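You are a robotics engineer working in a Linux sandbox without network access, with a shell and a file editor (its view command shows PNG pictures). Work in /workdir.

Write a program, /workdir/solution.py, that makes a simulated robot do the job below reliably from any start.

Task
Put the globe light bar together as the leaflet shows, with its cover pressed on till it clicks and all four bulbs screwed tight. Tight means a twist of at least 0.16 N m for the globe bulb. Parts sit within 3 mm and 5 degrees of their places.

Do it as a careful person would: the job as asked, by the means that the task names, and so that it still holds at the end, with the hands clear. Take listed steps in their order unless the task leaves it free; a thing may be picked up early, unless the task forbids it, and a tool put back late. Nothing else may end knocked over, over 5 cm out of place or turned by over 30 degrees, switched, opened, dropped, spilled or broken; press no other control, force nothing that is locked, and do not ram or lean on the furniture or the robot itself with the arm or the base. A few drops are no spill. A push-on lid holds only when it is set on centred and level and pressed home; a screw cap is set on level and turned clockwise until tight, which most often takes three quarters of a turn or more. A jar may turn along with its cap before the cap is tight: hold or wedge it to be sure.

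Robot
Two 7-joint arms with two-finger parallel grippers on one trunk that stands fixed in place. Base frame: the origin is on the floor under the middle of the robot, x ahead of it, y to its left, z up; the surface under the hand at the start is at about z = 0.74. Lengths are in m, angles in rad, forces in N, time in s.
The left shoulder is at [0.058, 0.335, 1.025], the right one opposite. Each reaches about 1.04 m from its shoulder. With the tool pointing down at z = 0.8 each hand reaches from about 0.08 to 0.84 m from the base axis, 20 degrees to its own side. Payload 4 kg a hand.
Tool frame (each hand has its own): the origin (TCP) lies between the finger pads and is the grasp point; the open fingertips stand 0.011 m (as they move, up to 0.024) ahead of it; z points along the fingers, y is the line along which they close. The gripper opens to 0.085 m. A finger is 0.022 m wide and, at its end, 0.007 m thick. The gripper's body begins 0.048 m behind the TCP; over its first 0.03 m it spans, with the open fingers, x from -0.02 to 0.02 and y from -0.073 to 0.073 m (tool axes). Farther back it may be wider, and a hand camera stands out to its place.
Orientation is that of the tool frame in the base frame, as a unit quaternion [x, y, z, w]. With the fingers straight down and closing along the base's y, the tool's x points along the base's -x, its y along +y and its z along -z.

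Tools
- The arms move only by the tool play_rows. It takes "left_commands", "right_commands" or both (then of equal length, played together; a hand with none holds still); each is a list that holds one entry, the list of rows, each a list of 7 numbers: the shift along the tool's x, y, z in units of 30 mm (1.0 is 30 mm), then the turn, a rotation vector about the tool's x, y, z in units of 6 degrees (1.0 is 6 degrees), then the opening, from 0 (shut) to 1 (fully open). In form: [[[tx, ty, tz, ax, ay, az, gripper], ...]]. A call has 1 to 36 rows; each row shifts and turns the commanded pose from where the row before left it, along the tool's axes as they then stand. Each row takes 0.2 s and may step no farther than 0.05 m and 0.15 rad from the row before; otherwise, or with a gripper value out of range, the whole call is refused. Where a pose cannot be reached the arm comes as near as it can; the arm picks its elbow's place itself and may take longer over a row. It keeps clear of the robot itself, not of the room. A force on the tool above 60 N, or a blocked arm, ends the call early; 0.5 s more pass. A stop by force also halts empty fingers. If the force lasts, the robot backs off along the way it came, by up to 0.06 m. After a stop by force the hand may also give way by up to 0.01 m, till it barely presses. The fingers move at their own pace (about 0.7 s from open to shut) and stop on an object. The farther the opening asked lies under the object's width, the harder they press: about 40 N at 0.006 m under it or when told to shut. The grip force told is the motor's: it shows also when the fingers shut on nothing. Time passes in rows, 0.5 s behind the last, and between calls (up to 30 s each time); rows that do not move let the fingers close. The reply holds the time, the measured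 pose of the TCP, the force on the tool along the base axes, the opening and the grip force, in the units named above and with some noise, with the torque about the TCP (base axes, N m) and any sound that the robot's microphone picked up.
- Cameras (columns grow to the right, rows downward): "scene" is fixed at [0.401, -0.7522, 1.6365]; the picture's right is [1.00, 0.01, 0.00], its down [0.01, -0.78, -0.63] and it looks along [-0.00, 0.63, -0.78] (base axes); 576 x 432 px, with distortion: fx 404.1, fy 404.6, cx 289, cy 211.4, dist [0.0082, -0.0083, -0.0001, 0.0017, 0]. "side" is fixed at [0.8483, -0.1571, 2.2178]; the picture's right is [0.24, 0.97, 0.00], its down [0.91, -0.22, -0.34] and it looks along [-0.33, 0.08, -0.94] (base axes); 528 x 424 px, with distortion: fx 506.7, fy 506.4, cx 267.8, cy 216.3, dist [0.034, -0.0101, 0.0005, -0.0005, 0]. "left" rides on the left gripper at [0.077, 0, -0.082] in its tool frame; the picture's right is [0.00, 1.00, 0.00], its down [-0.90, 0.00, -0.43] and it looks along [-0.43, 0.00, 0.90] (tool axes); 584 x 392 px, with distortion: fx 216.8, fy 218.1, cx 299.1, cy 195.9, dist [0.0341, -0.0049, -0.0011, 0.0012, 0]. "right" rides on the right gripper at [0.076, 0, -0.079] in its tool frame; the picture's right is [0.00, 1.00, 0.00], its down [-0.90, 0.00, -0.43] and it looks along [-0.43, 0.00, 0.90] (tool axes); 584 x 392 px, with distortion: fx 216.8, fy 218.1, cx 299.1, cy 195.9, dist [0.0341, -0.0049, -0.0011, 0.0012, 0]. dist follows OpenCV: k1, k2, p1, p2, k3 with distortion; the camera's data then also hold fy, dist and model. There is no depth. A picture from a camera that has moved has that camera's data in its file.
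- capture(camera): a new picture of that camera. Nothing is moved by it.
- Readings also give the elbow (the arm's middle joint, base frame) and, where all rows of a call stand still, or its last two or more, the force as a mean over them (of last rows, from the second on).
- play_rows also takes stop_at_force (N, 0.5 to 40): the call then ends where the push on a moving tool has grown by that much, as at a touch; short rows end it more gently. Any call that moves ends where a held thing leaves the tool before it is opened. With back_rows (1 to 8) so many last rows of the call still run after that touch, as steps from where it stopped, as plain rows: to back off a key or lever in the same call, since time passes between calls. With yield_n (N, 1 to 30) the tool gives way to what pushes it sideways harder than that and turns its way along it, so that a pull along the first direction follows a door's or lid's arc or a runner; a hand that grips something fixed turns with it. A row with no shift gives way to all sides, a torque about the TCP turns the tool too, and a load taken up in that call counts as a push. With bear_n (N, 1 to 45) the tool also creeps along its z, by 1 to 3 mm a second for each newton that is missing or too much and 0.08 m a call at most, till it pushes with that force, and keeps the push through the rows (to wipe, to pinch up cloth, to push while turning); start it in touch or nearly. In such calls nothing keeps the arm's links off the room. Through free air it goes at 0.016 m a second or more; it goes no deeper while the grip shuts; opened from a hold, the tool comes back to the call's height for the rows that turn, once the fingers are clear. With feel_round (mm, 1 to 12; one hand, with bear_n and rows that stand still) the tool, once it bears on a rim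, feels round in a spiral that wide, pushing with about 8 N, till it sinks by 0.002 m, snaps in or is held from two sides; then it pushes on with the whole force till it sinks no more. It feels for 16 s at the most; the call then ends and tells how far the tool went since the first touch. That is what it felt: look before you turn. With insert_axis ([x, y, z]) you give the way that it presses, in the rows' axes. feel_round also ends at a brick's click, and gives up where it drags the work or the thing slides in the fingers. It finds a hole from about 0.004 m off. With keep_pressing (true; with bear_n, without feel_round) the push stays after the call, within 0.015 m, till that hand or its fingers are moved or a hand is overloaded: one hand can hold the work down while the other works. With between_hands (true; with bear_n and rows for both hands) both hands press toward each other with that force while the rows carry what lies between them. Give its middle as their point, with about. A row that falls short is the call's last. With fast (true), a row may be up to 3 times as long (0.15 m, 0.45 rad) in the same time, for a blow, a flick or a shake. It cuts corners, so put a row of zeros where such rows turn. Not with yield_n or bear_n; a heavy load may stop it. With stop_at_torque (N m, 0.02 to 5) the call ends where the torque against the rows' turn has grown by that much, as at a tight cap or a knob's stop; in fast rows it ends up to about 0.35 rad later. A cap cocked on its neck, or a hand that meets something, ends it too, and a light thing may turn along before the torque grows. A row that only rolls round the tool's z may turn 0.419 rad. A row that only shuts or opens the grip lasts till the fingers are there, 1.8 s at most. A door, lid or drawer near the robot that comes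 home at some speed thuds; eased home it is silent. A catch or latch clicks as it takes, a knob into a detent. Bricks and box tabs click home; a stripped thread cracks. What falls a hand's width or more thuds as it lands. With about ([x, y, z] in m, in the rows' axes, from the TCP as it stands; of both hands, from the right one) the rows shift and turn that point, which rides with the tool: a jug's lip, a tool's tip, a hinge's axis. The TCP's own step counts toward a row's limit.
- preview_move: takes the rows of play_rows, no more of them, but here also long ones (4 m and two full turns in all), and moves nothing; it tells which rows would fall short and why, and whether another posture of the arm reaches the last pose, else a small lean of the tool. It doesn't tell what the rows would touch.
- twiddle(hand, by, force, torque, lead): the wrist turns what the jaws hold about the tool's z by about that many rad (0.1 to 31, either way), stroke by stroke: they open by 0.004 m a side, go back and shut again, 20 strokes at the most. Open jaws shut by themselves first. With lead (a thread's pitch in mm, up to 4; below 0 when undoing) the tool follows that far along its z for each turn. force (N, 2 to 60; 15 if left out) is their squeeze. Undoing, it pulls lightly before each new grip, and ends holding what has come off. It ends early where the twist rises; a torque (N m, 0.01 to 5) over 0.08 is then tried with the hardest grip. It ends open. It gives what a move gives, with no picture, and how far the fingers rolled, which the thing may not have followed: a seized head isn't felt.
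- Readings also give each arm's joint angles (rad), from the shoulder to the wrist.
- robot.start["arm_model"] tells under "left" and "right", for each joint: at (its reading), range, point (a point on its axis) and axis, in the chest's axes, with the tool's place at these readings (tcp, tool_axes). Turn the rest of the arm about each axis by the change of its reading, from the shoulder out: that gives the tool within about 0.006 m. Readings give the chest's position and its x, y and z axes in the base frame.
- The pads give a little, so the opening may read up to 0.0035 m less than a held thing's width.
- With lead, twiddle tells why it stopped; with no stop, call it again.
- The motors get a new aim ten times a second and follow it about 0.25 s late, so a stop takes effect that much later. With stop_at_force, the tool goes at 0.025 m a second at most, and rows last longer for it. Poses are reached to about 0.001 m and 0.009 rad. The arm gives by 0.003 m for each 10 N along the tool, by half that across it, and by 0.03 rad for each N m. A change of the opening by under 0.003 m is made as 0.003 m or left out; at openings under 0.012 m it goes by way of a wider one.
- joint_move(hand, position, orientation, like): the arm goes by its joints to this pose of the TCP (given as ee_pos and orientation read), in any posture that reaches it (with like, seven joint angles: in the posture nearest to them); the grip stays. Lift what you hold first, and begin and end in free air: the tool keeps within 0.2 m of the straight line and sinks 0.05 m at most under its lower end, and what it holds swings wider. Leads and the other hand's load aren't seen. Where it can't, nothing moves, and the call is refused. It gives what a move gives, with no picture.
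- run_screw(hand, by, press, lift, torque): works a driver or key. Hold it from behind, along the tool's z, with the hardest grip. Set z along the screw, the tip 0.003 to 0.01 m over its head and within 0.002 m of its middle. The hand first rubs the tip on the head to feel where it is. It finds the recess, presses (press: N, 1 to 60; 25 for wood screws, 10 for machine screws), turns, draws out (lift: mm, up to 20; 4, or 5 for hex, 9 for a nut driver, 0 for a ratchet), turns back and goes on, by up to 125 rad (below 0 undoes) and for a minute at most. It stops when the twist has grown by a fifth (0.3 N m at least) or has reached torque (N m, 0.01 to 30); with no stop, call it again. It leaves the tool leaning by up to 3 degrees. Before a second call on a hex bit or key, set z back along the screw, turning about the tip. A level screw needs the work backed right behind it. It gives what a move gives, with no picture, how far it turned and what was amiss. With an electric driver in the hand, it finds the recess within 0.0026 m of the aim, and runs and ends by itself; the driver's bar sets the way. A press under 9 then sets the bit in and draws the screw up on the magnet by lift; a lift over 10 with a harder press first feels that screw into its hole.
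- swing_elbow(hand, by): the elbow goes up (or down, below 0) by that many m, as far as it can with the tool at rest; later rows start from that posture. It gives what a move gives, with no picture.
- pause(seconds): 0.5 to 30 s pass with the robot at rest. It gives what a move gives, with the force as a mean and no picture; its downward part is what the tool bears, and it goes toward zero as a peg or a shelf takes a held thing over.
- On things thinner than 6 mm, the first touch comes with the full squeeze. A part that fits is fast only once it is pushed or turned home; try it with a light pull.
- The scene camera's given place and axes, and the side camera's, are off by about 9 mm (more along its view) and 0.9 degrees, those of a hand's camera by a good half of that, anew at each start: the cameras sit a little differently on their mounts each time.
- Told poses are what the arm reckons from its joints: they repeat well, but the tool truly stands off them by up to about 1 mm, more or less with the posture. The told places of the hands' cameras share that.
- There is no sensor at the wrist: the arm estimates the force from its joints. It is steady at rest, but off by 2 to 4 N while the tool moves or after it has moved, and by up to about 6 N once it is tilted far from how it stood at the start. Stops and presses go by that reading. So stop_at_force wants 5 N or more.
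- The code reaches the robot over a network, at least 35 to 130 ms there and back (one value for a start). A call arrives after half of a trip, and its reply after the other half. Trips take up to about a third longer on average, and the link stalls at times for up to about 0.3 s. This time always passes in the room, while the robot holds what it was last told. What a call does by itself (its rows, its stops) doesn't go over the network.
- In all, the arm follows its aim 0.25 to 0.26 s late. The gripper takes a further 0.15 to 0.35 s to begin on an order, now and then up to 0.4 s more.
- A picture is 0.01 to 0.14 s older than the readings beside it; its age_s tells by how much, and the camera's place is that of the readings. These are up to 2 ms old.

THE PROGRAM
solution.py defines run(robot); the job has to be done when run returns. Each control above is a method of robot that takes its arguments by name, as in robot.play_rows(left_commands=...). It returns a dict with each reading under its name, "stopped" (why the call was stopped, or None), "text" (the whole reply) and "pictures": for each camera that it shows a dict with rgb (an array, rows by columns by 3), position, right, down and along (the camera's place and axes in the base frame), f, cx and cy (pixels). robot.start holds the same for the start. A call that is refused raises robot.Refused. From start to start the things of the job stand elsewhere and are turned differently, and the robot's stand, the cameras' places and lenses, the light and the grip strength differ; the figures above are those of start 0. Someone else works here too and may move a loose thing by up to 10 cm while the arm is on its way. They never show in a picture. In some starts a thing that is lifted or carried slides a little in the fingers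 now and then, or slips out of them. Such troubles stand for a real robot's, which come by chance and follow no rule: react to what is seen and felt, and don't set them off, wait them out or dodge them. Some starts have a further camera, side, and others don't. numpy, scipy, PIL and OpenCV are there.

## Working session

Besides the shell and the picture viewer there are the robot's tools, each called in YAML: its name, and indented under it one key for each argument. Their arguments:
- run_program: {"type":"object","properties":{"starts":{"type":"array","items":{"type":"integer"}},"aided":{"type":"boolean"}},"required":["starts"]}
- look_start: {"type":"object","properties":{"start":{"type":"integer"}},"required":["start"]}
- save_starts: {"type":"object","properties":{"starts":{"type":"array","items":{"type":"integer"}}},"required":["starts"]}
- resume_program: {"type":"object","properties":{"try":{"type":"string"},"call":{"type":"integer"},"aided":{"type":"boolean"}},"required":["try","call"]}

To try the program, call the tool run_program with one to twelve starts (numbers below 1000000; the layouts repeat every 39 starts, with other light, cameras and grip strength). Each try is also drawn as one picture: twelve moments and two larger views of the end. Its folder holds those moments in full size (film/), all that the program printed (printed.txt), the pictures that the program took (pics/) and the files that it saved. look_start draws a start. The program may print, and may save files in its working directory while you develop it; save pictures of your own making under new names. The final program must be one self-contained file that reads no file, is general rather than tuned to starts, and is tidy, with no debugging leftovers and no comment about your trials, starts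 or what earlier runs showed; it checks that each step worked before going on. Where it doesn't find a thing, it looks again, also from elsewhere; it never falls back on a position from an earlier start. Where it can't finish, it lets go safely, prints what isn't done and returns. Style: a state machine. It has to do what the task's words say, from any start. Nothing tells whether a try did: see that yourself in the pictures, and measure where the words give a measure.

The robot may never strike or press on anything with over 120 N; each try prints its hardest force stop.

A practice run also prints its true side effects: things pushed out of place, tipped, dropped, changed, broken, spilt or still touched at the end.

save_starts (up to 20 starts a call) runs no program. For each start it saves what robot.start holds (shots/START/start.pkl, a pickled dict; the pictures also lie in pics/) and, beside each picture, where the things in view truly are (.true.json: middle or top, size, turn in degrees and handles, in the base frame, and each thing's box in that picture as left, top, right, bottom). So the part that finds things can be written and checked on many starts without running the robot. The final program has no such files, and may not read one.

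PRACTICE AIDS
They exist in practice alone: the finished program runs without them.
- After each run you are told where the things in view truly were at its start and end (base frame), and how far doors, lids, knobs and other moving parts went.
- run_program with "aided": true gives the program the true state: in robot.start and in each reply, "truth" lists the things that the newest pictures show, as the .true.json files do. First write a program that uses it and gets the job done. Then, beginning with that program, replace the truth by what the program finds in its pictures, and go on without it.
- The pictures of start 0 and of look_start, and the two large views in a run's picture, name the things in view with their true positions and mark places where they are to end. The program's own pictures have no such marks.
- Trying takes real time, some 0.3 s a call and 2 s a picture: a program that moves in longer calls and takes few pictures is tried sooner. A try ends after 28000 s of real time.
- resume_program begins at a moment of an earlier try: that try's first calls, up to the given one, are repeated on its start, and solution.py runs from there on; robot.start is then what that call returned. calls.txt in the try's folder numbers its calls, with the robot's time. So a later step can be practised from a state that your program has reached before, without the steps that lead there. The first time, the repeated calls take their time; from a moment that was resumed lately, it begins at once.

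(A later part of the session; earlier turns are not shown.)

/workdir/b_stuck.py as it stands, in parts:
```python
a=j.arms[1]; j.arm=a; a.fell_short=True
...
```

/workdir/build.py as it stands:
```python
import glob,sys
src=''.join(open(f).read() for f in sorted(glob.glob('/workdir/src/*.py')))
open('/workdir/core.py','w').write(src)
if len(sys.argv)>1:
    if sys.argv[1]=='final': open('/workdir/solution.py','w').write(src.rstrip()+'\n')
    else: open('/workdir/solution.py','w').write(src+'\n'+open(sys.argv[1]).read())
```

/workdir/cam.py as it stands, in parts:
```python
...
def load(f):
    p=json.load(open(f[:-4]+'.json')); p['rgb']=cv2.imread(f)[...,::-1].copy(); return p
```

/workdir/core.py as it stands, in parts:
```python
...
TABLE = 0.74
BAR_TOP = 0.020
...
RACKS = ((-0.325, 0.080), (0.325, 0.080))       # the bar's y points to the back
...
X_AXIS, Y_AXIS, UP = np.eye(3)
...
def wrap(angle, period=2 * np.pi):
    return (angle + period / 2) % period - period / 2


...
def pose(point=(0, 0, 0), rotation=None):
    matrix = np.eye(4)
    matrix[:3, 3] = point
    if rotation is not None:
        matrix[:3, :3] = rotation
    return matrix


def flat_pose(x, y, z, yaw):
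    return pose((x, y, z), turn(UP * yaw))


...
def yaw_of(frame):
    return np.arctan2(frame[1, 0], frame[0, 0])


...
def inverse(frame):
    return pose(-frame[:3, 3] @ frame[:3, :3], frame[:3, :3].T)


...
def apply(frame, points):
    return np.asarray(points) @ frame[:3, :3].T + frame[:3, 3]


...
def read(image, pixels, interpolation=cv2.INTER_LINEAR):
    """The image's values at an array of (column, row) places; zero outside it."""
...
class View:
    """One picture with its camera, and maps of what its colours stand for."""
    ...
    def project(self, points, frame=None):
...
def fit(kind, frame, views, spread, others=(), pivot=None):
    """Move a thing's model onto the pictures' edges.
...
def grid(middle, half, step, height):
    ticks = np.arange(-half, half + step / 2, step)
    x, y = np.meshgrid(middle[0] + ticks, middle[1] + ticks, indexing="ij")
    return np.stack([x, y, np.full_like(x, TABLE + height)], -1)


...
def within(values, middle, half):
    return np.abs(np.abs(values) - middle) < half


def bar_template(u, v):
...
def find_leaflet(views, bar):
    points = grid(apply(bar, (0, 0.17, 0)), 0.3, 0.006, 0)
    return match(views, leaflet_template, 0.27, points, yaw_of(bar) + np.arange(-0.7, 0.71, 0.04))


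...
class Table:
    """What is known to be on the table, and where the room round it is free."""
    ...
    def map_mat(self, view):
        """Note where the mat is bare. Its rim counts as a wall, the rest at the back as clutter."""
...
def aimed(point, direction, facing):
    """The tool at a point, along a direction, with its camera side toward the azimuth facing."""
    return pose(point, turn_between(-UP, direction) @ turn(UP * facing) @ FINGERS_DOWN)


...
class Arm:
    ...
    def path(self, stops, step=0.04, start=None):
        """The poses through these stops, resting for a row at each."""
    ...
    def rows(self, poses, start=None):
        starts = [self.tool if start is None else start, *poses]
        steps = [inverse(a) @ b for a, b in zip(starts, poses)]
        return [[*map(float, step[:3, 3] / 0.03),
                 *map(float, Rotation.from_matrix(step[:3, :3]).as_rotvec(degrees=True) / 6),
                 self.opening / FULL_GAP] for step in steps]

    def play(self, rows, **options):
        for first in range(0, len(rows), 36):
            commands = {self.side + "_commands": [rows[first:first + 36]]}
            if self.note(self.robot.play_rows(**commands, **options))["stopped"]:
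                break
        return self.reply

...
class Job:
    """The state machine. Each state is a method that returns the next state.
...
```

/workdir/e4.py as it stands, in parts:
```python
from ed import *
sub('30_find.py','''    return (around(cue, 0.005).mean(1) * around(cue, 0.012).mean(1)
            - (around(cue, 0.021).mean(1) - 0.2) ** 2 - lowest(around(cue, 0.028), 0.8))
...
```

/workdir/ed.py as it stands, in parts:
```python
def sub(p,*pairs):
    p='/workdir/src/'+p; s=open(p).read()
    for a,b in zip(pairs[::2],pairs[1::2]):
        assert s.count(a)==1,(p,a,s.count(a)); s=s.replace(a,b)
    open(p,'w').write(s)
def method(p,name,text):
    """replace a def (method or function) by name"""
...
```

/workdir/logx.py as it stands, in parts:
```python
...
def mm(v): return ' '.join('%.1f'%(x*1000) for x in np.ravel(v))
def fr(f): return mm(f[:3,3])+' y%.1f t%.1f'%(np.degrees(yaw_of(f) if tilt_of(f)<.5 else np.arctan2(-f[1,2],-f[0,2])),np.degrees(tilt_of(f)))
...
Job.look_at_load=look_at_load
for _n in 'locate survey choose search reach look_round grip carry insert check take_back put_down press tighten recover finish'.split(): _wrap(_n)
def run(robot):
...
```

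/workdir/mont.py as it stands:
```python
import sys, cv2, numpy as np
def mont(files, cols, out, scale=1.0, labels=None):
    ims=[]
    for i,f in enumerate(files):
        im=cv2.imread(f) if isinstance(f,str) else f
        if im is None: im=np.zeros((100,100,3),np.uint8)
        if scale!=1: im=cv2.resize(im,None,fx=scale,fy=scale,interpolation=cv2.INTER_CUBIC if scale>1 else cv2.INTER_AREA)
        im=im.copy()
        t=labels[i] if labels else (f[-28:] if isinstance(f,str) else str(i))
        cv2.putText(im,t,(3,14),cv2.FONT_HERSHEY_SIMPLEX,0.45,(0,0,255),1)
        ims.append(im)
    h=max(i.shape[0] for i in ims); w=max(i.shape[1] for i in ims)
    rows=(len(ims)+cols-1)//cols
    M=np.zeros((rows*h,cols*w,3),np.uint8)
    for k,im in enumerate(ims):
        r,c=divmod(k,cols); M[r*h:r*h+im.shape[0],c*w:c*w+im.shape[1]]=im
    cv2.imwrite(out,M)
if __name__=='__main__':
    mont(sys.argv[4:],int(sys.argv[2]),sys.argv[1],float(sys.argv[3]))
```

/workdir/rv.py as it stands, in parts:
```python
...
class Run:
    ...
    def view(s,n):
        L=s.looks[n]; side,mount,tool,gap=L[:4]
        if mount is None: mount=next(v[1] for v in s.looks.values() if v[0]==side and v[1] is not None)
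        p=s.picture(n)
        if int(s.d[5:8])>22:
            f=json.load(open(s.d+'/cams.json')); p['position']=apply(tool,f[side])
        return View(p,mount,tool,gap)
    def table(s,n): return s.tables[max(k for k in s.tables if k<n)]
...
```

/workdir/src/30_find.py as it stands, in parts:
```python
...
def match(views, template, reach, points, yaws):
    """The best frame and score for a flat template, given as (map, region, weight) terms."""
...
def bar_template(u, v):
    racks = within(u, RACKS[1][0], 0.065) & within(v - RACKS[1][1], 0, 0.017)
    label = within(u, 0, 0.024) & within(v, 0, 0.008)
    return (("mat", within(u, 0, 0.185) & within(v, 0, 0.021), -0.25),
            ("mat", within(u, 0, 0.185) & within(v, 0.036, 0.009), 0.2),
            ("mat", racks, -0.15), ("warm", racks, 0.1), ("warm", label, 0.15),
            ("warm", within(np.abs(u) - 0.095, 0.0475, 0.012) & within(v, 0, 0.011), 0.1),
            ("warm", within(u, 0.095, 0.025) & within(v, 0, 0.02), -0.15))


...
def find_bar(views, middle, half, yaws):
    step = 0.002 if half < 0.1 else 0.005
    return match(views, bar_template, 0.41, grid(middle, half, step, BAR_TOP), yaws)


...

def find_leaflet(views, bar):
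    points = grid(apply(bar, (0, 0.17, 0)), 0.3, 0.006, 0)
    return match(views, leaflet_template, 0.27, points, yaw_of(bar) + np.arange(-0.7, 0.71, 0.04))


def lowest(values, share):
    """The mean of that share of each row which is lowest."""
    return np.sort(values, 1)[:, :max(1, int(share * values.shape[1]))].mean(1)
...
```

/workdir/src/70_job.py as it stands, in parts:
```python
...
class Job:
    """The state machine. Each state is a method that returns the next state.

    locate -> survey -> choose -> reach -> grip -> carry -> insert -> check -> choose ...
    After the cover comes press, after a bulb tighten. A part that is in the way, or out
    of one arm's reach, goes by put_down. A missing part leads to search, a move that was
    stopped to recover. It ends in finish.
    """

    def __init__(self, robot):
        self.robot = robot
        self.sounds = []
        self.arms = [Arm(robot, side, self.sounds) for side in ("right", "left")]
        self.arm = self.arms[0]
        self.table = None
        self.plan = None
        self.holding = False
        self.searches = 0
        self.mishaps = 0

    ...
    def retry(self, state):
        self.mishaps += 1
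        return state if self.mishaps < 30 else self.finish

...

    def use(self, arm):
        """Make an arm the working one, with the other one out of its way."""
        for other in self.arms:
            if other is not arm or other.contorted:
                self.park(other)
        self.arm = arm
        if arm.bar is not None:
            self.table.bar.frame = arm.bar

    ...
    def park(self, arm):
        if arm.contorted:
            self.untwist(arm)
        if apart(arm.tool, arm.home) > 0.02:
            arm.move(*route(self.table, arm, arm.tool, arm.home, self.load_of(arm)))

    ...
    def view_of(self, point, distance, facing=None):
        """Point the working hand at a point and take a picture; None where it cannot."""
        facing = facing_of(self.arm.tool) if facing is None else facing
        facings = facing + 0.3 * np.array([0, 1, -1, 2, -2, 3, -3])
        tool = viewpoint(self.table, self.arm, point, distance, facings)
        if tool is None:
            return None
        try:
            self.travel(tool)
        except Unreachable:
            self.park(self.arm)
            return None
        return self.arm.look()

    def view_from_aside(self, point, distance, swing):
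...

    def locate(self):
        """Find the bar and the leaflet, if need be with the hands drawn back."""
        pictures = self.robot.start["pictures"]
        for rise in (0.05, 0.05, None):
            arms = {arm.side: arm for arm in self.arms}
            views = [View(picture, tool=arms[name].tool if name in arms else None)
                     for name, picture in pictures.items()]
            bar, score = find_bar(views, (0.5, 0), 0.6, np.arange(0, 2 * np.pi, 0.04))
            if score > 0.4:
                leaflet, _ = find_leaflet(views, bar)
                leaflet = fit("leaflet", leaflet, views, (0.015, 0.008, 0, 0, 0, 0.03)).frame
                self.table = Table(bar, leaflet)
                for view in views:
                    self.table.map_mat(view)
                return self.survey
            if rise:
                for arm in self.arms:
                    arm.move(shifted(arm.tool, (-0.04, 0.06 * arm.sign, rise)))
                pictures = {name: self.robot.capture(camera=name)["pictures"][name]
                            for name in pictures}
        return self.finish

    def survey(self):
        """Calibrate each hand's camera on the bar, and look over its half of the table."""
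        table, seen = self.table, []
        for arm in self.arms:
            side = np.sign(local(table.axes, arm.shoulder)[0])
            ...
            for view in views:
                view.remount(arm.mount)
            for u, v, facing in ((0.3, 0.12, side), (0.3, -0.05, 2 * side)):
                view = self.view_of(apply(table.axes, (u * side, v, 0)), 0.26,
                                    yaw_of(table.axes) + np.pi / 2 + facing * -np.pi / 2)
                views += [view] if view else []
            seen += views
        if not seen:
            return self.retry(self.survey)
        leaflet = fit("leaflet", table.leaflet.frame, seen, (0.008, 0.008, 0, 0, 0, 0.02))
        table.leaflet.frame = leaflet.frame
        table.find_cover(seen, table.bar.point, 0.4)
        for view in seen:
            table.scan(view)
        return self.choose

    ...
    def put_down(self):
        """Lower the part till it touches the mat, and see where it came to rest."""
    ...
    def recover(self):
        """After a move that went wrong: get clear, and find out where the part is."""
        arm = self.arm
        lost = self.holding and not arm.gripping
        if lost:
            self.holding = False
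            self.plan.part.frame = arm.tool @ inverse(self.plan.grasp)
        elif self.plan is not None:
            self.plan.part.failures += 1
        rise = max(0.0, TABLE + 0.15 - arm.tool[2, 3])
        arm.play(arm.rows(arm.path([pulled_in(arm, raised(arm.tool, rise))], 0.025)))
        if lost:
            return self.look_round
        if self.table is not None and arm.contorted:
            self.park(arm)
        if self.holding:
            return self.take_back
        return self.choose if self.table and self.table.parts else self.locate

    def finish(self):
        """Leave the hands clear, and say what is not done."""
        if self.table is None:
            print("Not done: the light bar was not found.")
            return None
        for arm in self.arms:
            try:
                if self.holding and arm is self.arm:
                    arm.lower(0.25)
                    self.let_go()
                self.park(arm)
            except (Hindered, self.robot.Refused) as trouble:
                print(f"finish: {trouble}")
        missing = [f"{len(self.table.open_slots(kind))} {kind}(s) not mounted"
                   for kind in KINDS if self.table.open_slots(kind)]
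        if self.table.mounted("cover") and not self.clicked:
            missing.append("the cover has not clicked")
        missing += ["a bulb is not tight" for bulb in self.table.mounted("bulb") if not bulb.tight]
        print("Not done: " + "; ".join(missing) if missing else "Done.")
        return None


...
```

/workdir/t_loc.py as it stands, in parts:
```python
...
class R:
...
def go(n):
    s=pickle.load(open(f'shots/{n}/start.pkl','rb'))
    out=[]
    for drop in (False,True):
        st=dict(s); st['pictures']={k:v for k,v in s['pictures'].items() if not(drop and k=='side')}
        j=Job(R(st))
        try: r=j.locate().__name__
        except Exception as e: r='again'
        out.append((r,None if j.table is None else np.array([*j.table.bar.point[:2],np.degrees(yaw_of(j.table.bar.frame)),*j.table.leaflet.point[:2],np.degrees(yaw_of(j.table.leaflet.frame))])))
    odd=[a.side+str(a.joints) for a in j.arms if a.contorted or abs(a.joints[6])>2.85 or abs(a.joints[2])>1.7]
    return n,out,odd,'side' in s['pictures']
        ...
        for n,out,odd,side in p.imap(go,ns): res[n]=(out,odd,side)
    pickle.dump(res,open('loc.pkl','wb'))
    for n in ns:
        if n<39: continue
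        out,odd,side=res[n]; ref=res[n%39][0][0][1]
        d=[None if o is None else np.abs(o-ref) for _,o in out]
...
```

```bash
cd /workdir && cat > t_loc3.py <<'EOF'
import pickle,numpy as np,sys,glob,json
from core import *
from t_loc import R
ref=pickle.load(open('loc2.pkl','rb'))
def truth(n):
    for f in glob.glob(f'shots/{n}/pics/*.true.json'):
        T=json.load(open(f)); T=T['things'] if isinstance(T,dict) else T
        for t in T:
            if 'leaflet' in t['name']: return t
TR={}
for n in ref:
    t=truth(n)
    if t: TR[n%39]=t
def tf(n):
    t=TR.get(n%39)
    if t is None: return None
    return flat_pose(*t['centre'][:2],TABLE,np.radians(t['yaw']))@pose((0,-0.0965,0))
def go(n):
    s=pickle.load(open(f'shots/{n}/start.pkl','rb'))
    j=Job(R(s)); arms={a.side:a for a in j.arms}
    V={k:View(p,tool=arms[k].tool if k in arms else None) for k,p in s['pictures'].items()}
    bar=ref[n]['left right'][2]; out={}
    for name in ('left right scene side','left right scene','left right'):
        vs=[V[k] for k in name.split()]
        l,sc=find_leaflet(vs,bar); f=fit("leaflet", l, vs, (0.015, 0.008, 0, 0, 0, 0.03))
        out[name]=(l,sc,f.frame,f.quality)
    return n,out
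if __name__=='__main__':
    print(len(TR),list(TR.values())[0])
    from multiprocessing import Pool
    with Pool(2) as p: res=dict(p.imap(go,list(ref)))
    pickle.dump(res,open('loc3.pkl','wb'))
    for name in next(iter(res.values())):
        E={}
        for n,v in res.items():
            t=tf(n)
            if t is None: t=res[n%39]['left right scene side'][2]
            d=inverse(t)@v[name][2]; E[n]=np.array([d[0,3]*1000,d[1,3]*1000,np.degrees(yaw_of(d)),v[name][1]*100,v[name][3]*100])
        A=np.array(list(E.values())); print(name,'median',np.median(A,0).round(),'p90',np.percentile(np.abs(A),90,axis=0).round())
        print('   ',[(n,n%39 in TR,e.round().astype(int).tolist()) for n,e in E.items() if abs(e[0])>25 or abs(e[1])>15 or abs(e[2])>4])
EOF
time OMP_NUM_THREADS=1 timeout 570 python3 t_loc3.py
```

```text
24 {'name': 'light bar leaflet', 'centre': [0.747, 0.055, 0.873], 'size': [0.42, 0.193, 0.265], 'yaw': -73.0, 'tilt': 0, 'foot_top_z': [0.74, 1.005], 'box': [239, 279, 422, 417]}
left right scene side median [ 0.  0. -0. 75. 50.] p90 [13. 12.  1. 83. 57.]
    [(4, True, [-10, -4, -4, 64, 36]), (223, True, [-2, 32, 0, 59, 45]), (242, False, [-9, -18, 0, 65, 52]), (254, False, [-128, -8, -1, 64, 46]), (259, True, [-3, 15, 0, 73, 50])]
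left right scene median [-1.  1. -0. 75. 54.] p90 [20. 22.  1. 81. 65.]
    [(4, True, [-25, -2, -6, 59, 28]), (7, False, [14, 25, -1, 76, 44]), (21, True, [6, -25, 1, 64, 42]), (23, True, [-7, 15, -1, 80, 64]), (200, False, [-20, -32, -1, 62, 49]), (206, False, [-27, 13, 0, 67, 50]), (218, True, [-7, 33, 0, 62, 38]), (219, False, [-12, -23, 0, 72, 46]), (220, True, [-3, -19, 1, 62, 40]), (222, False, [-29, -30, -2, 81, 63]), (223, True, [-3, 33, 0, 62, 60]), (234, True, [27, 10, 1, 71, 59]), (235, True, [-28, 32, -4, 57, 24]), (239, False, [-31, -10, -1, 77, 44]), (241, False, [17, -31, -2, 69, 50]), (242, False, [11, 17, 1, 58, 49]), (246, False, [-51, 38, -3, 57, 34]), (248, False, [30, 22, -1, 76, 64]), (251, False, [5, 20, 0, 72, 59]), (254, False, [-146, -8, -1, 57, 41]), (258, False, [-4, -19, 0, 75, 51]), (259, True, [3, 16, 0, 71, 63])]
left right median [ 1.  3. -0. 71. 67.] p90 [13. 13.  2. 79. 83.]
    [(4, True, [79, 4, 9, 51, 29]), (17, False, [12, 17, 0, 77, 75]), (29, True, [9, 16, -2, 59, 50]), (32, False, [1, 16, -1, 70, 71]), (34, True, [24, 16, 0, 77, 62]), (38, True, [-4, 16, 1, 64, 58]), (210, True, [3, 15, -1, 69, 59]), (222, False, [-18, -25, -3, 73, 65]), (242, False, [-9, -17, 0, 73, 73]), (245, False, [3, -1, -5, 68, 54]), (254, False, [35, -9, 8, 42, 18])]
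real	0m13.394s
user	0m25.367s
sys	0m0.497s
```

```bash
cd /workdir && cat rv.py | head -40; ls runs/024_start100/pics | head -12; cat runs/024_start100/pics/004_right.json | head -c 900; echo; ls -d runs/*/state.pkl | wc -l
```

```text
import pickle,glob,json,re,sys,numpy as np,cv2
from core import *
import core
from mont import mont
class Run:
    def __init__(s,d):
        s.d=d if d.startswith('runs') else 'runs/'+d
        st=pickle.load(open(s.d+'/state.pkl','rb')); s.looks,s.tables=st[:2]; s.extra=st[2] if len(st)>2 else {}
        caps=[int(l.split()[0][1:]) for l in open(s.d+'/log.txt') if re.match(r'\s+#\d+ capture',l)]
        pics=sorted((f for f in glob.glob(s.d+'/pics/*.png') if not f.split('/')[-1].startswith('000')),key=lambda f:int(f.split('/')[-1].split('_')[0]))
        assert len(caps)==len(pics),(len(caps),len(pics))
        s.pics=dict(zip(caps,pics))
    def picture(s,n):
        p=json.load(open(s.pics[n][:-3]+'json')); p['rgb']=cv2.imread(s.pics[n])[...,::-1]; return p
    def view(s,n):
        L=s.looks[n]; side,mount,tool,gap=L[:4]
        if mount is None: mount=next(v[1] for v in s.looks.values() if v[0]==side and v[1] is not None)
        p=s.picture(n)
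        if int(s.d[5:8])>22:
            f=json.load(open(s.d+'/cams.json')); p['position']=apply(tool,f[side])
        return View(p,mount,tool,gap)
    def table(s,n): return s.tables[max(k for k in s.tables if k<n)]
    def things(s,n): return [Thing(k,f,slot=sl) for k,f,sl in s.table(n)[1]]
def crop(v,pt,half=0.07,size=300,marks=()):
    c=v.project(np.array(pt)); r=half/v.scale(np.array(pt)); k=size/2/r
    M=np.array([[k,0,size/2-k*c[0]],[0,k,size/2-k*c[1]]])
    im=cv2.warpAffine(np.clip(v.image,0,255).astype(np.uint8)[...,::-1],M,(size,size),flags=cv2.INTER_CUBIC)
    for col,px in zip([(0,0,255),(255,0,0),(0,255,255)],marks):
        for q in px: cv2.circle(im,tuple(int(round(x*8)) for x in M@[*q,1]),6,col,-1,cv2.LINE_AA,3)
    return im
def bdir(f): d=-f[:3,2]; return 'az%.0f dr%.0f'%(np.degrees(np.arctan2(d[1],d[0])),np.degrees(-np.arcsin(d[2])))
000_left.json
000_left.png
000_right.json
000_right.png
000_scene.json
000_scene.png
000_side.json
000_side.png
004_right.json
004_right.png
006_right.json
006_right.png
{"position": [0.4605, -0.1187, 1.0408], "right": [0.138, 0.9905, -0.0004], "down": [0.8939, -0.1245, 0.4305], "along": [0.4263, -0.0598, -0.9026], "f": 216.8, "cx": 299.1, "cy": 195.9, "fy": 218.1, "dist": [0.0341, -0.0049, -0.0011, 0.0012, 0], "model": "radial", "age_s": 0.03}
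57
```

```bash
cd /workdir && cat > t_leaf.py <<'EOF'
import glob,sys
from rv import *
from t_loc3 import tf,TR
def go(d):
    try:
        r=Run(d); n=int(d.split('start')[1])
        k=min(c for c,v in r.tables.items() if v[0]=='choose')
    except Exception as e: return None
    seen=[r.view(c) for c in sorted(r.looks) if c<=k]
    th=r.tables[k][1]; bar,old=th[0][1],th[1][1]
    import time; t=time.time()
    l,sc=find_leaflet(seen,bar); f=fit("leaflet", l, seen, (0.012, 0.008, 0, 0, 0, 0.03))
    t=time.time()-t
    T=tf(n); has=T is not None
    if T is None: T=old
    e=lambda a:(lambda d:[round(d[0,3]*1000),round(d[1,3]*1000),round(np.degrees(yaw_of(d)))])(inverse(T)@a)
    return n,has,len(seen),e(old),e(l),e(f.frame),round(float(sc),2),round(f.quality,2),round(t,1)
if __name__=='__main__':
    from multiprocessing import Pool
    with Pool(2) as p:
        for x in p.imap(go,sorted(f[:-10] for f in glob.glob('runs/*/state.pkl'))):
            if x: print(*x)
EOF
time OMP_NUM_THREADS=1 timeout 570 python3 t_leaf.py
```

```text
2 True 14 [1, 3, 1] [1, -2, 0] [1, 3, 0] 0.91 0.64 0.1
3 True 7 [2, 3, 0] [-14, 0, 0] [1, 3, 0] 0.8 0.62 0.1
5 False 14 [0, 0, 0] [2, -1, 0] [0, 0, 0] 0.89 0.67 0.1
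7 False 14 [0, 0, 0] [-6, -2, 0] [0, 0, 0] 0.89 0.57 0.1
10 False 14 [0, 0, 0] [0, -5, 0] [0, 0, 0] 0.89 0.66 0.1
11 False 14 [0, 0, 0] [-3, -3, -1] [0, 0, 0] 0.89 0.7 0.2
13 True 14 [0, 2, 0] [-3, 1, -1] [0, 2, 0] 0.77 0.53 0.2
14 False 14 [0, 0, 0] [1, -2, 1] [0, 0, 0] 0.9 0.72 0.1
15 True 14 [-1, 2, 0] [1, -1, 0] [-1, 2, 0] 0.89 0.64 0.1
3 True 7 [1, 3, 0] [-13, 0, 0] [1, 3, 0] 0.79 0.67 0.1
4 True 14 [-1, 3, 0] [-19, -1, -1] [-1, 3, 0] 0.78 0.66 0.1
5 False 14 [0, 0, 0] [-4, -2, 0] [0, 0, 0] 0.89 0.76 0.1
6 True 14 [3, 3, 0] [-3, -1, 1] [2, 3, 0] 0.85 0.64 0.1
8 False 14 [0, 0, 0] [-7, -1, 0] [0, 0, 0] 0.85 0.68 0.1
9 True 14 [0, 3, -1] [-5, 1, 0] [-1, 3, 0] 0.86 0.62 0.1
11 False 14 [0, 0, 0] [-2, -4, -1] [2, 0, 0] 0.89 0.69 0.1
12 False 14 [0, 0, 0] [-15, -6, -1] [0, 0, 0] 0.85 0.7 0.1
13 True 14 [0, 2, 0] [-3, 0, -1] [0, 2, 0] 0.77 0.54 0.1
15 True 14 [-1, 2, 0] [0, 0, 0] [-1, 2, 0] 0.89 0.68 0.1
16 True 14 [3, 4, 0] [-1, 0, 0] [3, 4, 0] 0.82 0.64 0.1
17 False 14 [0, 0, 0] [-1, -3, -1] [0, 0, 0] 0.87 0.6 0.1
18 True 14 [-4, 4, 0] [-4, 3, 1] [-4, 4, 0] 0.89 0.54 0.1
19 True 14 [-1, 4, 0] [-6, 0, -1] [-1, 4, 0] 0.89 0.64 0.1
20 False 14 [0, 0, 0] [-8, -3, -1] [0, 0, 0] 0.92 0.64 0.1
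21 True 14 [0, 3, 1] [3, -1, 1] [0, 3, 1] 0.88 0.66 0.1
3 True 7 [1, 3, 0] [-14, 0, 0] [1, 3, 0] 0.79 0.65 0.1
4 True 14 [-1, 4, 0] [-7, 4, -1] [-1, 4, 0] 0.78 0.69 0.1
22 True 14 [2, 2, 0] [-4, -2, 1] [2, 2, 0] 0.87 0.47 0.1
23 True 14 [-1, 3, -1] [1, 0, 1] [-1, 3, -1] 0.83 0.59 0.1
24 False 14 [0, 0, 0] [2, -2, 1] [0, 0, 0] 0.9 0.72 0.1
25 True 14 [1, 4, 1] [-1, 0, 0] [1, 4, 1] 0.91 0.68 0.1
26 False 14 [0, 0, 0] [-5, 0, 1] [0, 0, 0] 0.84 0.56 0.1
27 False 14 [0, 0, 0] [3, -3, -1] [0, 0, 0] 0.89 0.69 0.1
28 True 14 [0, 5, 0] [6, 2, -1] [1, 5, 0] 0.85 0.55 0.1
29 True 14 [-1, 4, 0] [-8, -1, -1] [-1, 4, 0] 0.88 0.66 0.1
30 False 14 [0, 0, 0] [1, -3, 0] [0, 0, 0] 0.87 0.62 0.1
31 True 14 [-1, 3, 0] [-2, 0, 1] [-1, 3, 0] 0.91 0.71 0.1
32 False 14 [0, 0, 0] [-8, -2, -1] [0, 0, 0] 0.89 0.74 0.1
33 True 14 [0, 4, 0] [-8, -1, -1] [-1, 4, 0] 0.87 0.53 0.1
34 True 14 [-1, 1, 0] [-5, -3, -2] [-1, 1, 0] 0.87 0.66 0.1
35 False 14 [0, 0, 0] [-1, -1, -1] [0, 0, 0] 0.89 0.7 0.1
36 True 14 [0, 4, 0] [3, 2, 1] [-1, 4, 0] 0.9 0.65 0.1
37 True 14 [-1, 4, 0] [-5, -1, 0] [-1, 4, 0] 0.89 0.68 0.1
38 True 14 [1, 2, 0] [0, -2, 1] [0, 2, 0] 0.88 0.64 0.1
39 True 14 [0, 4, 1] [9, 1, 0] [0, 4, 0] 0.79 0.58 0.1
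40 True 14 [1, 2, 0] [7, 1, 1] [1, 2, 0] 0.89 0.65 0.1
41 True 14 [1, 2, 1] [-5, -3, 0] [1, 2, 0] 0.9 0.67 0.1
42 True 7 [0, 3, 0] [-6, 1, 0] [0, 3, 0] 0.79 0.62 0.1
44 False 14 [0, 0, 0] [-6, -1, 0] [0, 0, 0] 0.89 0.74 0.1
45 True 14 [1, 2, 0] [-3, 0, 1] [1, 2, 0] 0.85 0.71 0.1
46 False 14 [0, 0, 0] [0, -4, 1] [0, 0, 0] 0.89 0.66 0.1
47 False 14 [0, 0, 0] [-7, -3, 0] [0, 0, 0] 0.85 0.68 0.1
48 True 14 [0, 3, 0] [-5, 1, 0] [-1, 3, 0] 0.86 0.66 0.1
49 False 14 [0, 0, 0] [-1, -5, 0] [0, 0, 0] 0.87 0.62 0.1
70 True 14 [30, 5, 1] [-3, 1, -2] [-1, 4, -1] 0.88 0.64 0.1
real	0m15.085s
user	0m27.612s
sys	0m0.670s
```

```bash
cd /workdir && cat > t_loc4.py <<'EOF'
import pickle,numpy as np,sys
from core import *
from t_loc import R
ref=pickle.load(open('loc2.pkl','rb'))
def terms(u,v):
    fl=within(u, 0, 0.185) & within(v, 0.036, 0.009)
    wide=within(u,0,0.39)&within(v-0.02,0,0.11)&(np.abs(v)>0.03)&~(within(u, RACKS[1][0], 0.085) & within(v - RACKS[1][1], 0, 0.03))
    return bar_template(u,v),(("warm",fl,-1.),),(("mat",wide,1.),)
MIX={'now':(1,0,0),'fl.15':(1,.15,0),'wide.15':(1,0,.15),'wide.3':(1,0,.3),'both':(1,.1,.2)}
def go(n):
    s=pickle.load(open(f'shots/{n}/start.pkl','rb'))
    j=Job(R(s)); arms={a.side:a for a in j.arms}
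    V={k:View(p,tool=arms[k].tool if k in arms else None) for k,p in s['pictures'].items()}
    b=ref[n]['left right'][2]; out={}
    step=.005; points=grid((0.5,0),0.6,step,BAR_TOP); border=int(.41/step)
    wide = grid((0.5,0), (len(points) // 2 + border) * step, step, BAR_TOP)
    x, y = grid((0, 0), border * step, step, 0).transpose(2, 0, 1)[:2]
    near=np.linalg.norm(points[...,:2]-b[:2,3],axis=-1)<0.03
    for name in ('left right scene side','left right scene','left right'):
        views=[V[k] for k in name.split()]
        pixels = [view.project(wide) for view in views]
        sights = [read(view.clear, where) for view, where in zip(views, pixels)]
        L={nm: sum((2 * read(getattr(view, nm), where) - 1) * sight for view, where, sight in zip(views, pixels, sights)) / (sum(sights) + 0.2) for nm in('mat','warm')}
        best={m:[-9,-9] for m in MIX}
        for yaw in np.arange(0,2*np.pi,.04):
            S=[]
            for T in terms(x*np.cos(yaw)+y*np.sin(yaw),y*np.cos(yaw)-x*np.sin(yaw)):
                K={}
                for nm,r,w in T: K[nm]=K.get(nm,0)+r*w/r.sum()
                S.append(sum(cv2.matchTemplate(L[nm],k.astype(np.float32),cv2.TM_CCORR) for nm,k in K.items()))
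            ok=near&(abs(wrap(yaw-yaw_of(b)))<.15)
            for m,w in MIX.items():
                sc=sum(a*c for a,c in zip(w,S))
                best[m]=[max(best[m][0],sc[ok].max(initial=-9)),max(best[m][1],sc[~ok].max())]
        out[name]=best
    return n,out
if __name__=='__main__':
    from multiprocessing import Pool
    with Pool(2) as p: res=dict(p.imap(go,list(ref)))
    for name in next(iter(res.values())):
        for m in MIX:
            A=np.array([v[name][m] for v in res.values()])
            print(name.ljust(22),m.ljust(8),'true low',np.sort(A[:,0])[:4].round(2),'false high',np.sort(A[:,1])[-4:].round(2),'margin low',np.sort(A[:,0]-A[:,1])[:4].round(2))
EOF
time OMP_NUM_THREADS=1 timeout 575 python3 t_loc4.py
```

```text
left right scene side  now      true low [0.41 0.44 0.45 0.46] false high [0.61 0.62 0.64 0.65] margin low [0.05 0.05 0.05 0.06]
left right scene side  fl.15    true low [0.56 0.56 0.59 0.6 ] false high [0.76 0.77 0.78 0.79] margin low [0.05 0.05 0.05 0.06]
left right scene side  wide.15  true low [0.47 0.47 0.51 0.51] false high [0.7  0.7  0.73 0.76] margin low [0.05 0.05 0.06 0.06]
left right scene side  wide.3   true low [0.48 0.51 0.52 0.55] false high [0.78 0.79 0.82 0.87] margin low [0.05 0.05 0.06 0.06]
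left right scene side  both     true low [0.57 0.58 0.6  0.61] false high [0.82 0.83 0.85 0.89] margin low [0.05 0.05 0.06 0.06]
left right scene       now      true low [0.37 0.41 0.42 0.43] false high [0.63 0.64 0.65 0.66] margin low [-0.03 -0.   -0.    0.01]
left right scene       fl.15    true low [0.51 0.54 0.54 0.55] false high [0.78 0.78 0.79 0.8 ] margin low [0.01 0.02 0.02 0.02]
left right scene       wide.15  true low [0.44 0.46 0.49 0.49] false high [0.73 0.74 0.74 0.76] margin low [0.02 0.02 0.02 0.02]
left right scene       wide.3   true low [0.44 0.54 0.54 0.54] false high [0.83 0.83 0.85 0.87] margin low [0.02 0.02 0.02 0.03]
left right scene       both     true low [0.53 0.58 0.59 0.6 ] false high [0.86 0.87 0.87 0.89] margin low [0.02 0.02 0.02 0.03]
left right             now      true low [0.41 0.44 0.48 0.51] false high [0.64 0.64 0.64 0.65] margin low [0.07 0.09 0.09 0.09]
left right             fl.15    true low [0.55 0.57 0.6  0.65] false high [0.77 0.78 0.78 0.79] margin low [0.07 0.09 0.09 0.09]
left right             wide.15  true low [0.48 0.48 0.55 0.55] false high [0.73 0.74 0.74 0.75] margin low [0.07 0.09 0.09 0.09]
left right             wide.3   true low [0.51 0.54 0.58 0.61] false high [0.82 0.83 0.84 0.84] margin low [0.08 0.08 0.09 0.09]
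left right             both     true low [0.58 0.59 0.64 0.65] false high [0.85 0.86 0.86 0.87] margin low [0.07 0.08 0.09 0.09]
real	2m40.035s
user	5m11.055s
sys	0m1.606s
```

```bash
cd /workdir && python3 - <<'EOF'
from ed import sub,method
sub('30_find.py','''    return (("mat", within(u, 0, 0.185) & within(v, 0, 0.021), -0.25),
            ("mat", within(u, 0, 0.185) & within(v, 0.036, 0.009), 0.2),
''','''    flanks = within(u, 0, 0.185) & within(v, 0.036, 0.009)
    return (("mat", within(u, 0, 0.185) & within(v, 0, 0.021), -0.25),
            ("mat", flanks, 0.2), ("warm", flanks, -0.15),
''')
method('30_find.py','find_leaflet','''
def find_leaflet(views, bar):
    points = grid(apply(bar, (0, 0.17, 0)), 0.3, 0.006, 0)
    yaws = yaw_of(bar) + np.arange(-0.7, 0.71, 0.04)
    rough = match(views, leaflet_template, 0.27, points, yaws)[0]
    return fit("leaflet", rough, views, (0.012, 0.008, 0, 0, 0, 0.03)).frame
''')
method('70_job.py','locate','''
    def locate(self):
        """Find the bar and the leaflet. The hand cameras are nearest, so they are asked first."""
        views = self.overview
        for chosen in ([view for view in views if view.tool is not None], views):
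            bar, score = find_bar(chosen, (0.5, 0), 0.6, np.arange(0, 2 * np.pi, 0.04))
            if score > 0.5 and np.linalg.norm(bar[:2, 3]) < 0.95:
                self.table = Table(bar, find_leaflet(views, bar))
                for view in views:
                    self.table.map_mat(view)
                return self.survey
        return self.look_anew

    def look_anew(self):
        """The bar was not found: take new pictures from high up, from other places each time."""
        self.searches += 1
        if self.searches > 4:
            return self.finish
        for arm in self.arms:
            step = self.searches * np.array([-0.03, 0.07 * arm.sign, 0.02])
            high = aimed(step + (0.52, 0.12 * arm.sign, 1.06), -UP, -2.7 * arm.sign)
            arm.play(arm.rows(arm.path([high])))
        self.overview = self.views_of({name: self.robot.capture(camera=name)["pictures"][name]
                                       for name in self.robot.start["pictures"]})
        return self.locate
''')
sub('70_job.py','''        self.table = None
        self.plan = None
''','''        self.overview = self.views_of(robot.start["pictures"])
        self.table = None
        self.plan = None
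''','''    def use(self, arm):
''','''    def views_of(self, pictures):
        tools = {arm.side: arm.tool for arm in self.arms}
        return [View(picture, tool=tools.get(name)) for name, picture in pictures.items()]

    def use(self, arm):
''','''            return self.retry(self.survey)
        leaflet = fit("leaflet", table.leaflet.frame, seen, (0.008, 0.008, 0, 0, 0, 0.02))
        table.leaflet.frame = leaflet.frame
''','''            self.park(self.arm)
            return self.look_anew
        table.leaflet.frame = find_leaflet(seen, table.bar.frame)
''','''        if self.table is not None and arm.contorted:
            self.park(arm)
        if self.holding:
            return self.take_back
        return self.choose if self.table and self.table.parts else self.locate
''','''        if self.table is None:
            return self.look_anew
        if arm.contorted:
            self.park(arm)
        if self.holding:
            return self.take_back
        return self.choose if self.table.parts else self.survey
''','''    of one arm's reach, goes by put_down. A missing part leads to search, a move that was
    stopped to recover. It ends in finish.
''','''    of one arm's reach, goes by put_down. A missing bar leads to look_anew, a missing part
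    to look_round or search, a move that was stopped to recover. It ends in finish.
''')
s=open('logx.py').read().replace("'locate survey","'locate look_anew survey"); open('logx.py','w').write(s)
s=open('t_loc.py').read().replace("        try: r=j.locate().__name__\n        except Exception as e: r='again'\n","        r=j.locate().__name__\n").replace("pickle.dump(res,open('loc.pkl','wb'))","pickle.dump(res,open('loc_b.pkl','wb')); old=pickle.load(open('loc.pkl','rb'))").replace("        if n<39: continue\n","").replace("ref=res[n%39]","ref=old[n%39]")
open('t_loc.py','w').write(s)
EOF
python3 build.py; awk 'length>100{print FILENAME": "FNR}' src/*.py; time OMP_NUM_THREADS=1 timeout 570 python3 t_loc.py $(seq 0 38) $(seq 200 259)
```

```text
7 7 side ['survey', 'survey'] [] ['left[2.419, -0.773, 1.408, 1.477, 0.775, 1.751, 2.243]']
202 7 side ['survey', 'survey'] [] ['left[2.468, -0.812, 1.468, 1.539, 0.812, 1.665, 2.196]']
230 35 side ['survey', 'survey'] [] ['left[0.859, 0.243, 1.063, 1.587, -0.213, 1.436, -2.923]']
239 5 side ['survey', 'survey'] [] ['left[2.391, -0.801, 1.422, 1.567, 0.796, 1.679, 2.218]']
246 12 side ['survey', 'survey'] [[0.0, 0.0, 0.0, 0.027, 0.054, 6.342]] []
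254 20 side ['survey', 'survey'] [[0.005, 0.01, 0.0, 0.031, 0.124, 1.053], [0.005, 0.01, 0.0, 0.037, 0.141, 1.143]] []
257 23 side ['survey', 'survey'] [] ['left[2.33, -0.792, 1.389, 1.592, 0.782, 1.684, 2.239]']
done
real	1m13.622s
user	2m22.611s
sys	0m1.484s
```

```bash
cd /workdir && cat logx.py > x_short.py && cat >> x_short.py <<'EOF'

_run=run
def _choose(self):
    t=self.table
    print('bar',fr(t.bar.frame),'leaflet middle',mm(apply(t.leaflet.frame,(0,.0965,0))),'yaw %.0f'%np.degrees(yaw_of(t.leaflet.frame)),'parts',sorted(p.kind[0] for p in t.parts),'searches',self.searches,[a.joints for a in self.arms])
Job.choose=_choose
def run(robot):
    robot.start['pictures'].pop('side',None)
    for p in robot.start['pictures'].values(): p['rgb']=p['rgb']*0+90
    _run(robot)
EOF
python3 build.py x_short.py
```

```text
(no output)
```

run_program:
  starts: [202,254,3]
  aided: true

```text
start 202: the program ran to its end; ended at 74 s after 36 calls; force stops 0; side effects: none; picture: runs/032_start202/film.png
truly, at the start (base frame, m): porcelain lampholder middle [0.798, 0.385, 0.762], turned 85.0 degrees; brass sleeve middle [0.772, 0.167, 0.753], turned -164.0 degrees; porcelain lampholder middle [0.531, 0.368, 0.762], turned 27.0 degrees; brass sleeve middle [0.519, 0.213, 0.753], turned -130.0 degrees; porcelain lampholder middle [0.823, -0.412, 0.762], turned 156.0 degrees; brass sleeve middle [0.595, -0.107, 0.753], turned 176.0 degrees; porcelain lampholder middle [0.714, -0.163, 0.762], turned -83.0 degrees; brass sleeve middle [0.866, -0.334, 0.753], turned 111.0 degrees; chrome cover middle [0.49, -0.02, 0.75], turned -103.0 degrees; globe bulb middle [0.681, 0.094, 0.766], turned 51.0 degrees; globe bulb middle [0.598, 0.34, 0.76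], turned 118.0 degrees; globe bulb middle [0.725, -0.098, 0.76], turned -20.0 degrees; globe bulb middle [0.518, -0.409, 0.76], turned 144.0 degrees
truly, at the end (base frame, m): porcelain lampholder middle [0.798, 0.385, 0.762], turned 85.0 degrees; brass sleeve middle [0.772, 0.167, 0.753], turned -164.0 degrees; porcelain lampholder middle [0.531, 0.368, 0.762], turned 27.0 degrees; brass sleeve middle [0.519, 0.213, 0.753], turned -130.0 degrees; porcelain lampholder middle [0.823, -0.412, 0.762], turned 156.0 degrees; brass sleeve middle [0.595, -0.107, 0.753], turned 176.0 degrees; porcelain lampholder middle [0.714, -0.163, 0.762], turned -83.0 degrees; brass sleeve middle [0.866, -0.334, 0.753], turned 111.0 degrees; chrome cover middle [0.49, -0.02, 0.75], turned -103.0 degrees; globe bulb middle [0.681, 0.094, 0.766], turned 51.0 degrees; globe bulb middle [0.598, 0.34, 0.76], turned 118.0 degrees; globe bulb middle [0.725, -0.098, 0.76], turned -20.0 degrees; globe bulb middle [0.518, -0.409, 0.76], turned 144.0 degrees
bar 638.3 0.7 740.0 y-89.9 t0.0 leaflet middle 953.2 -55.8 740.0 yaw -102 parts ['b', 'b', 'b', 'b', 'c', 'h', 'h', 'h', 'h', 's', 's', 's', 's'] searches 1 [[-0.768, 0.038, -0.621, 1.852, 0.026, 1.264, 2.136], [-0.127, 0.565, -0.309, 1.265, 0.168, 1.332, 2.663]]
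calls 36 real 84

start 254: the program ran to its end; ended at 78 s after 38 calls; force stops 0; side effects: none; picture: runs/032_start254/film.png
truly, at the start (base frame, m): porcelain lampholder middle [0.524, 0.28, 0.762], turned -68.0 degrees; brass sleeve middle [0.592, 0.39, 0.753], turned -100.0 degrees; porcelain lampholder middle [0.903, 0.312, 0.762], turned 138.0 degrees; brass sleeve middle [0.755, 0.214, 0.753], turned 1.0 degrees; porcelain lampholder middle [0.715, -0.408, 0.762], turned 168.0 degrees; brass sleeve middle [0.575, -0.377, 0.753], turned 71.0 degrees; porcelain lampholder middle [0.537, 0.007, 0.762], turned 61.0 degrees; brass sleeve middle [0.644, -0.292, 0.753], turned -10.0 degrees; chrome cover middle [0.613, 0.078, 0.75], turned -88.0 degrees; globe bulb middle [0.746, 0.537, 0.76], turned -30.0 degrees; globe bulb middle [0.764, 0.149, 0.76], turned 60.0 degrees; globe bulb middle [0.561, -0.293, 0.76], turned -38.0 degrees; globe bulb middle [0.73, 0.019, 0.766], turned 25.0 degrees
truly, at the end (base frame, m): porcelain lampholder middle [0.524, 0.28, 0.762], turned -68.0 degrees; brass sleeve middle [0.592, 0.39, 0.753], turned -100.0 degrees; porcelain lampholder middle [0.903, 0.312, 0.762], turned 138.0 degrees; brass sleeve middle [0.755, 0.214, 0.753], turned 1.0 degrees; porcelain lampholder middle [0.715, -0.408, 0.762], turned 168.0 degrees; brass sleeve middle [0.575, -0.377, 0.753], turned 71.0 degrees; porcelain lampholder middle [0.537, 0.007, 0.762], turned 61.0 degrees; brass sleeve middle [0.644, -0.292, 0.753], turned -10.0 degrees; chrome cover middle [0.613, 0.078, 0.75], turned -88.0 degrees; globe bulb middle [0.746, 0.537, 0.76], turned -30.0 degrees; globe bulb middle [0.764, 0.149, 0.76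], turned 60.0 degrees; globe bulb middle [0.561, -0.293, 0.76], turned -38.0 degrees; globe bulb middle [0.73, 0.019, 0.766], turned 25.0 degrees
bar 687.5 50.6 740.0 y-90.0 t0.0 leaflet middle 990.7 16.1 740.0 yaw -109 parts ['b', 'b', 'b', 'c', 'h', 'h', 'h', 'h', 's', 's', 's', 's'] searches 1 [[-0.168, 0.01, 0.005, 1.868, 0.0, 1.265, 2.169], [-0.29, 0.75, -0.564, 1.0, 0.372, 1.48, 2.653]]
calls 38 real 87

start 3: the program ran to its end; ended at 39 s after 21 calls; force stops 0; side effects: none; picture: runs/032_start3/film.png
truly, at the start (base frame, m): porcelain lampholder middle [0.479, -0.243, 0.762], turned 82.0 degrees; brass sleeve middle [0.921, -0.359, 0.753], turned 123.0 degrees; porcelain lampholder middle [0.52, -0.202, 0.762], turned -131.0 degrees; brass sleeve middle [0.878, -0.311, 0.753], turned 165.0 degrees; porcelain lampholder middle [0.497, -0.759, 0.762], turned -47.0 degrees; brass sleeve middle [0.245, -0.592, 0.753], turned 115.0 degrees; porcelain lampholder middle [0.317, -0.511, 0.762], turned 123.0 degrees; brass sleeve middle [0.219, -0.784, 0.753], turned -160.0 degrees; chrome cover middle [0.507, -0.339, 0.75], turned 45.0 degrees; globe bulb middle [0.648, -0.509, 0.76], turned -160.0 degrees; globe bulb middle [0.702, -0.113, 0.76], turned -175.0 degrees; globe bulb middle [0.219, -0.501, 0.76], turned -117.0 degrees; globe bulb middle [0.416, -0.634, 0.76], turned 108.0 degrees; light bar leaflet middle [0.734, -0.626, 0.873], turned -141.0 degrees
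truly, at the end (base frame, m): porcelain lampholder middle [0.479, -0.243, 0.762], turned 82.0 degrees; brass sleeve middle [0.921, -0.359, 0.753], turned 123.0 degrees; porcelain lampholder middle [0.52, -0.202, 0.762], turned -131.0 degrees; brass sleeve middle [0.878, -0.311, 0.753], turned 165.0 degrees; porcelain lampholder middle [0.497, -0.759, 0.762], turned -47.0 degrees; brass sleeve middle [0.245, -0.592, 0.753], turned 115.0 degrees; porcelain lampholder middle [0.317, -0.511, 0.762], turned 123.0 degrees; brass sleeve middle [0.219, -0.784, 0.753], turned -160.0 degrees; chrome cover middle [0.507, -0.339, 0.75], turned 45.0 degrees; globe bulb middle [0.648, -0.509, 0.76], turned -160.0 degrees; globe bulb middle [0.702, -0.113, 0.76], turned -175.0 degrees; globe bulb middle [0.219, -0.501, 0.76], turned -117.0 degrees; globe bulb middle [0.416, -0.634, 0.76], turned 108.0 degrees
bar 521.5 -450.5 740.0 y-134.9 t0.0 leaflet middle 736.8 -626.5 740.0 yaw -141 parts ['b', 'b', 'b', 'c', 'h', 'h', 'h', 'h', 's', 's'] searches 1 [[-0.112, 0.298, 1.065, 1.813, -0.286, 1.19, -2.033], [0.265, 0.002, 0.436, 1.876, 0.003, 1.267, 2.168]]
calls 21 real 47
```

```bash
cd /workdir && python3 build.py final && python3 -c "import solution; print('ok')" && cp solution.py final_v2.py
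```

```text
ok
```

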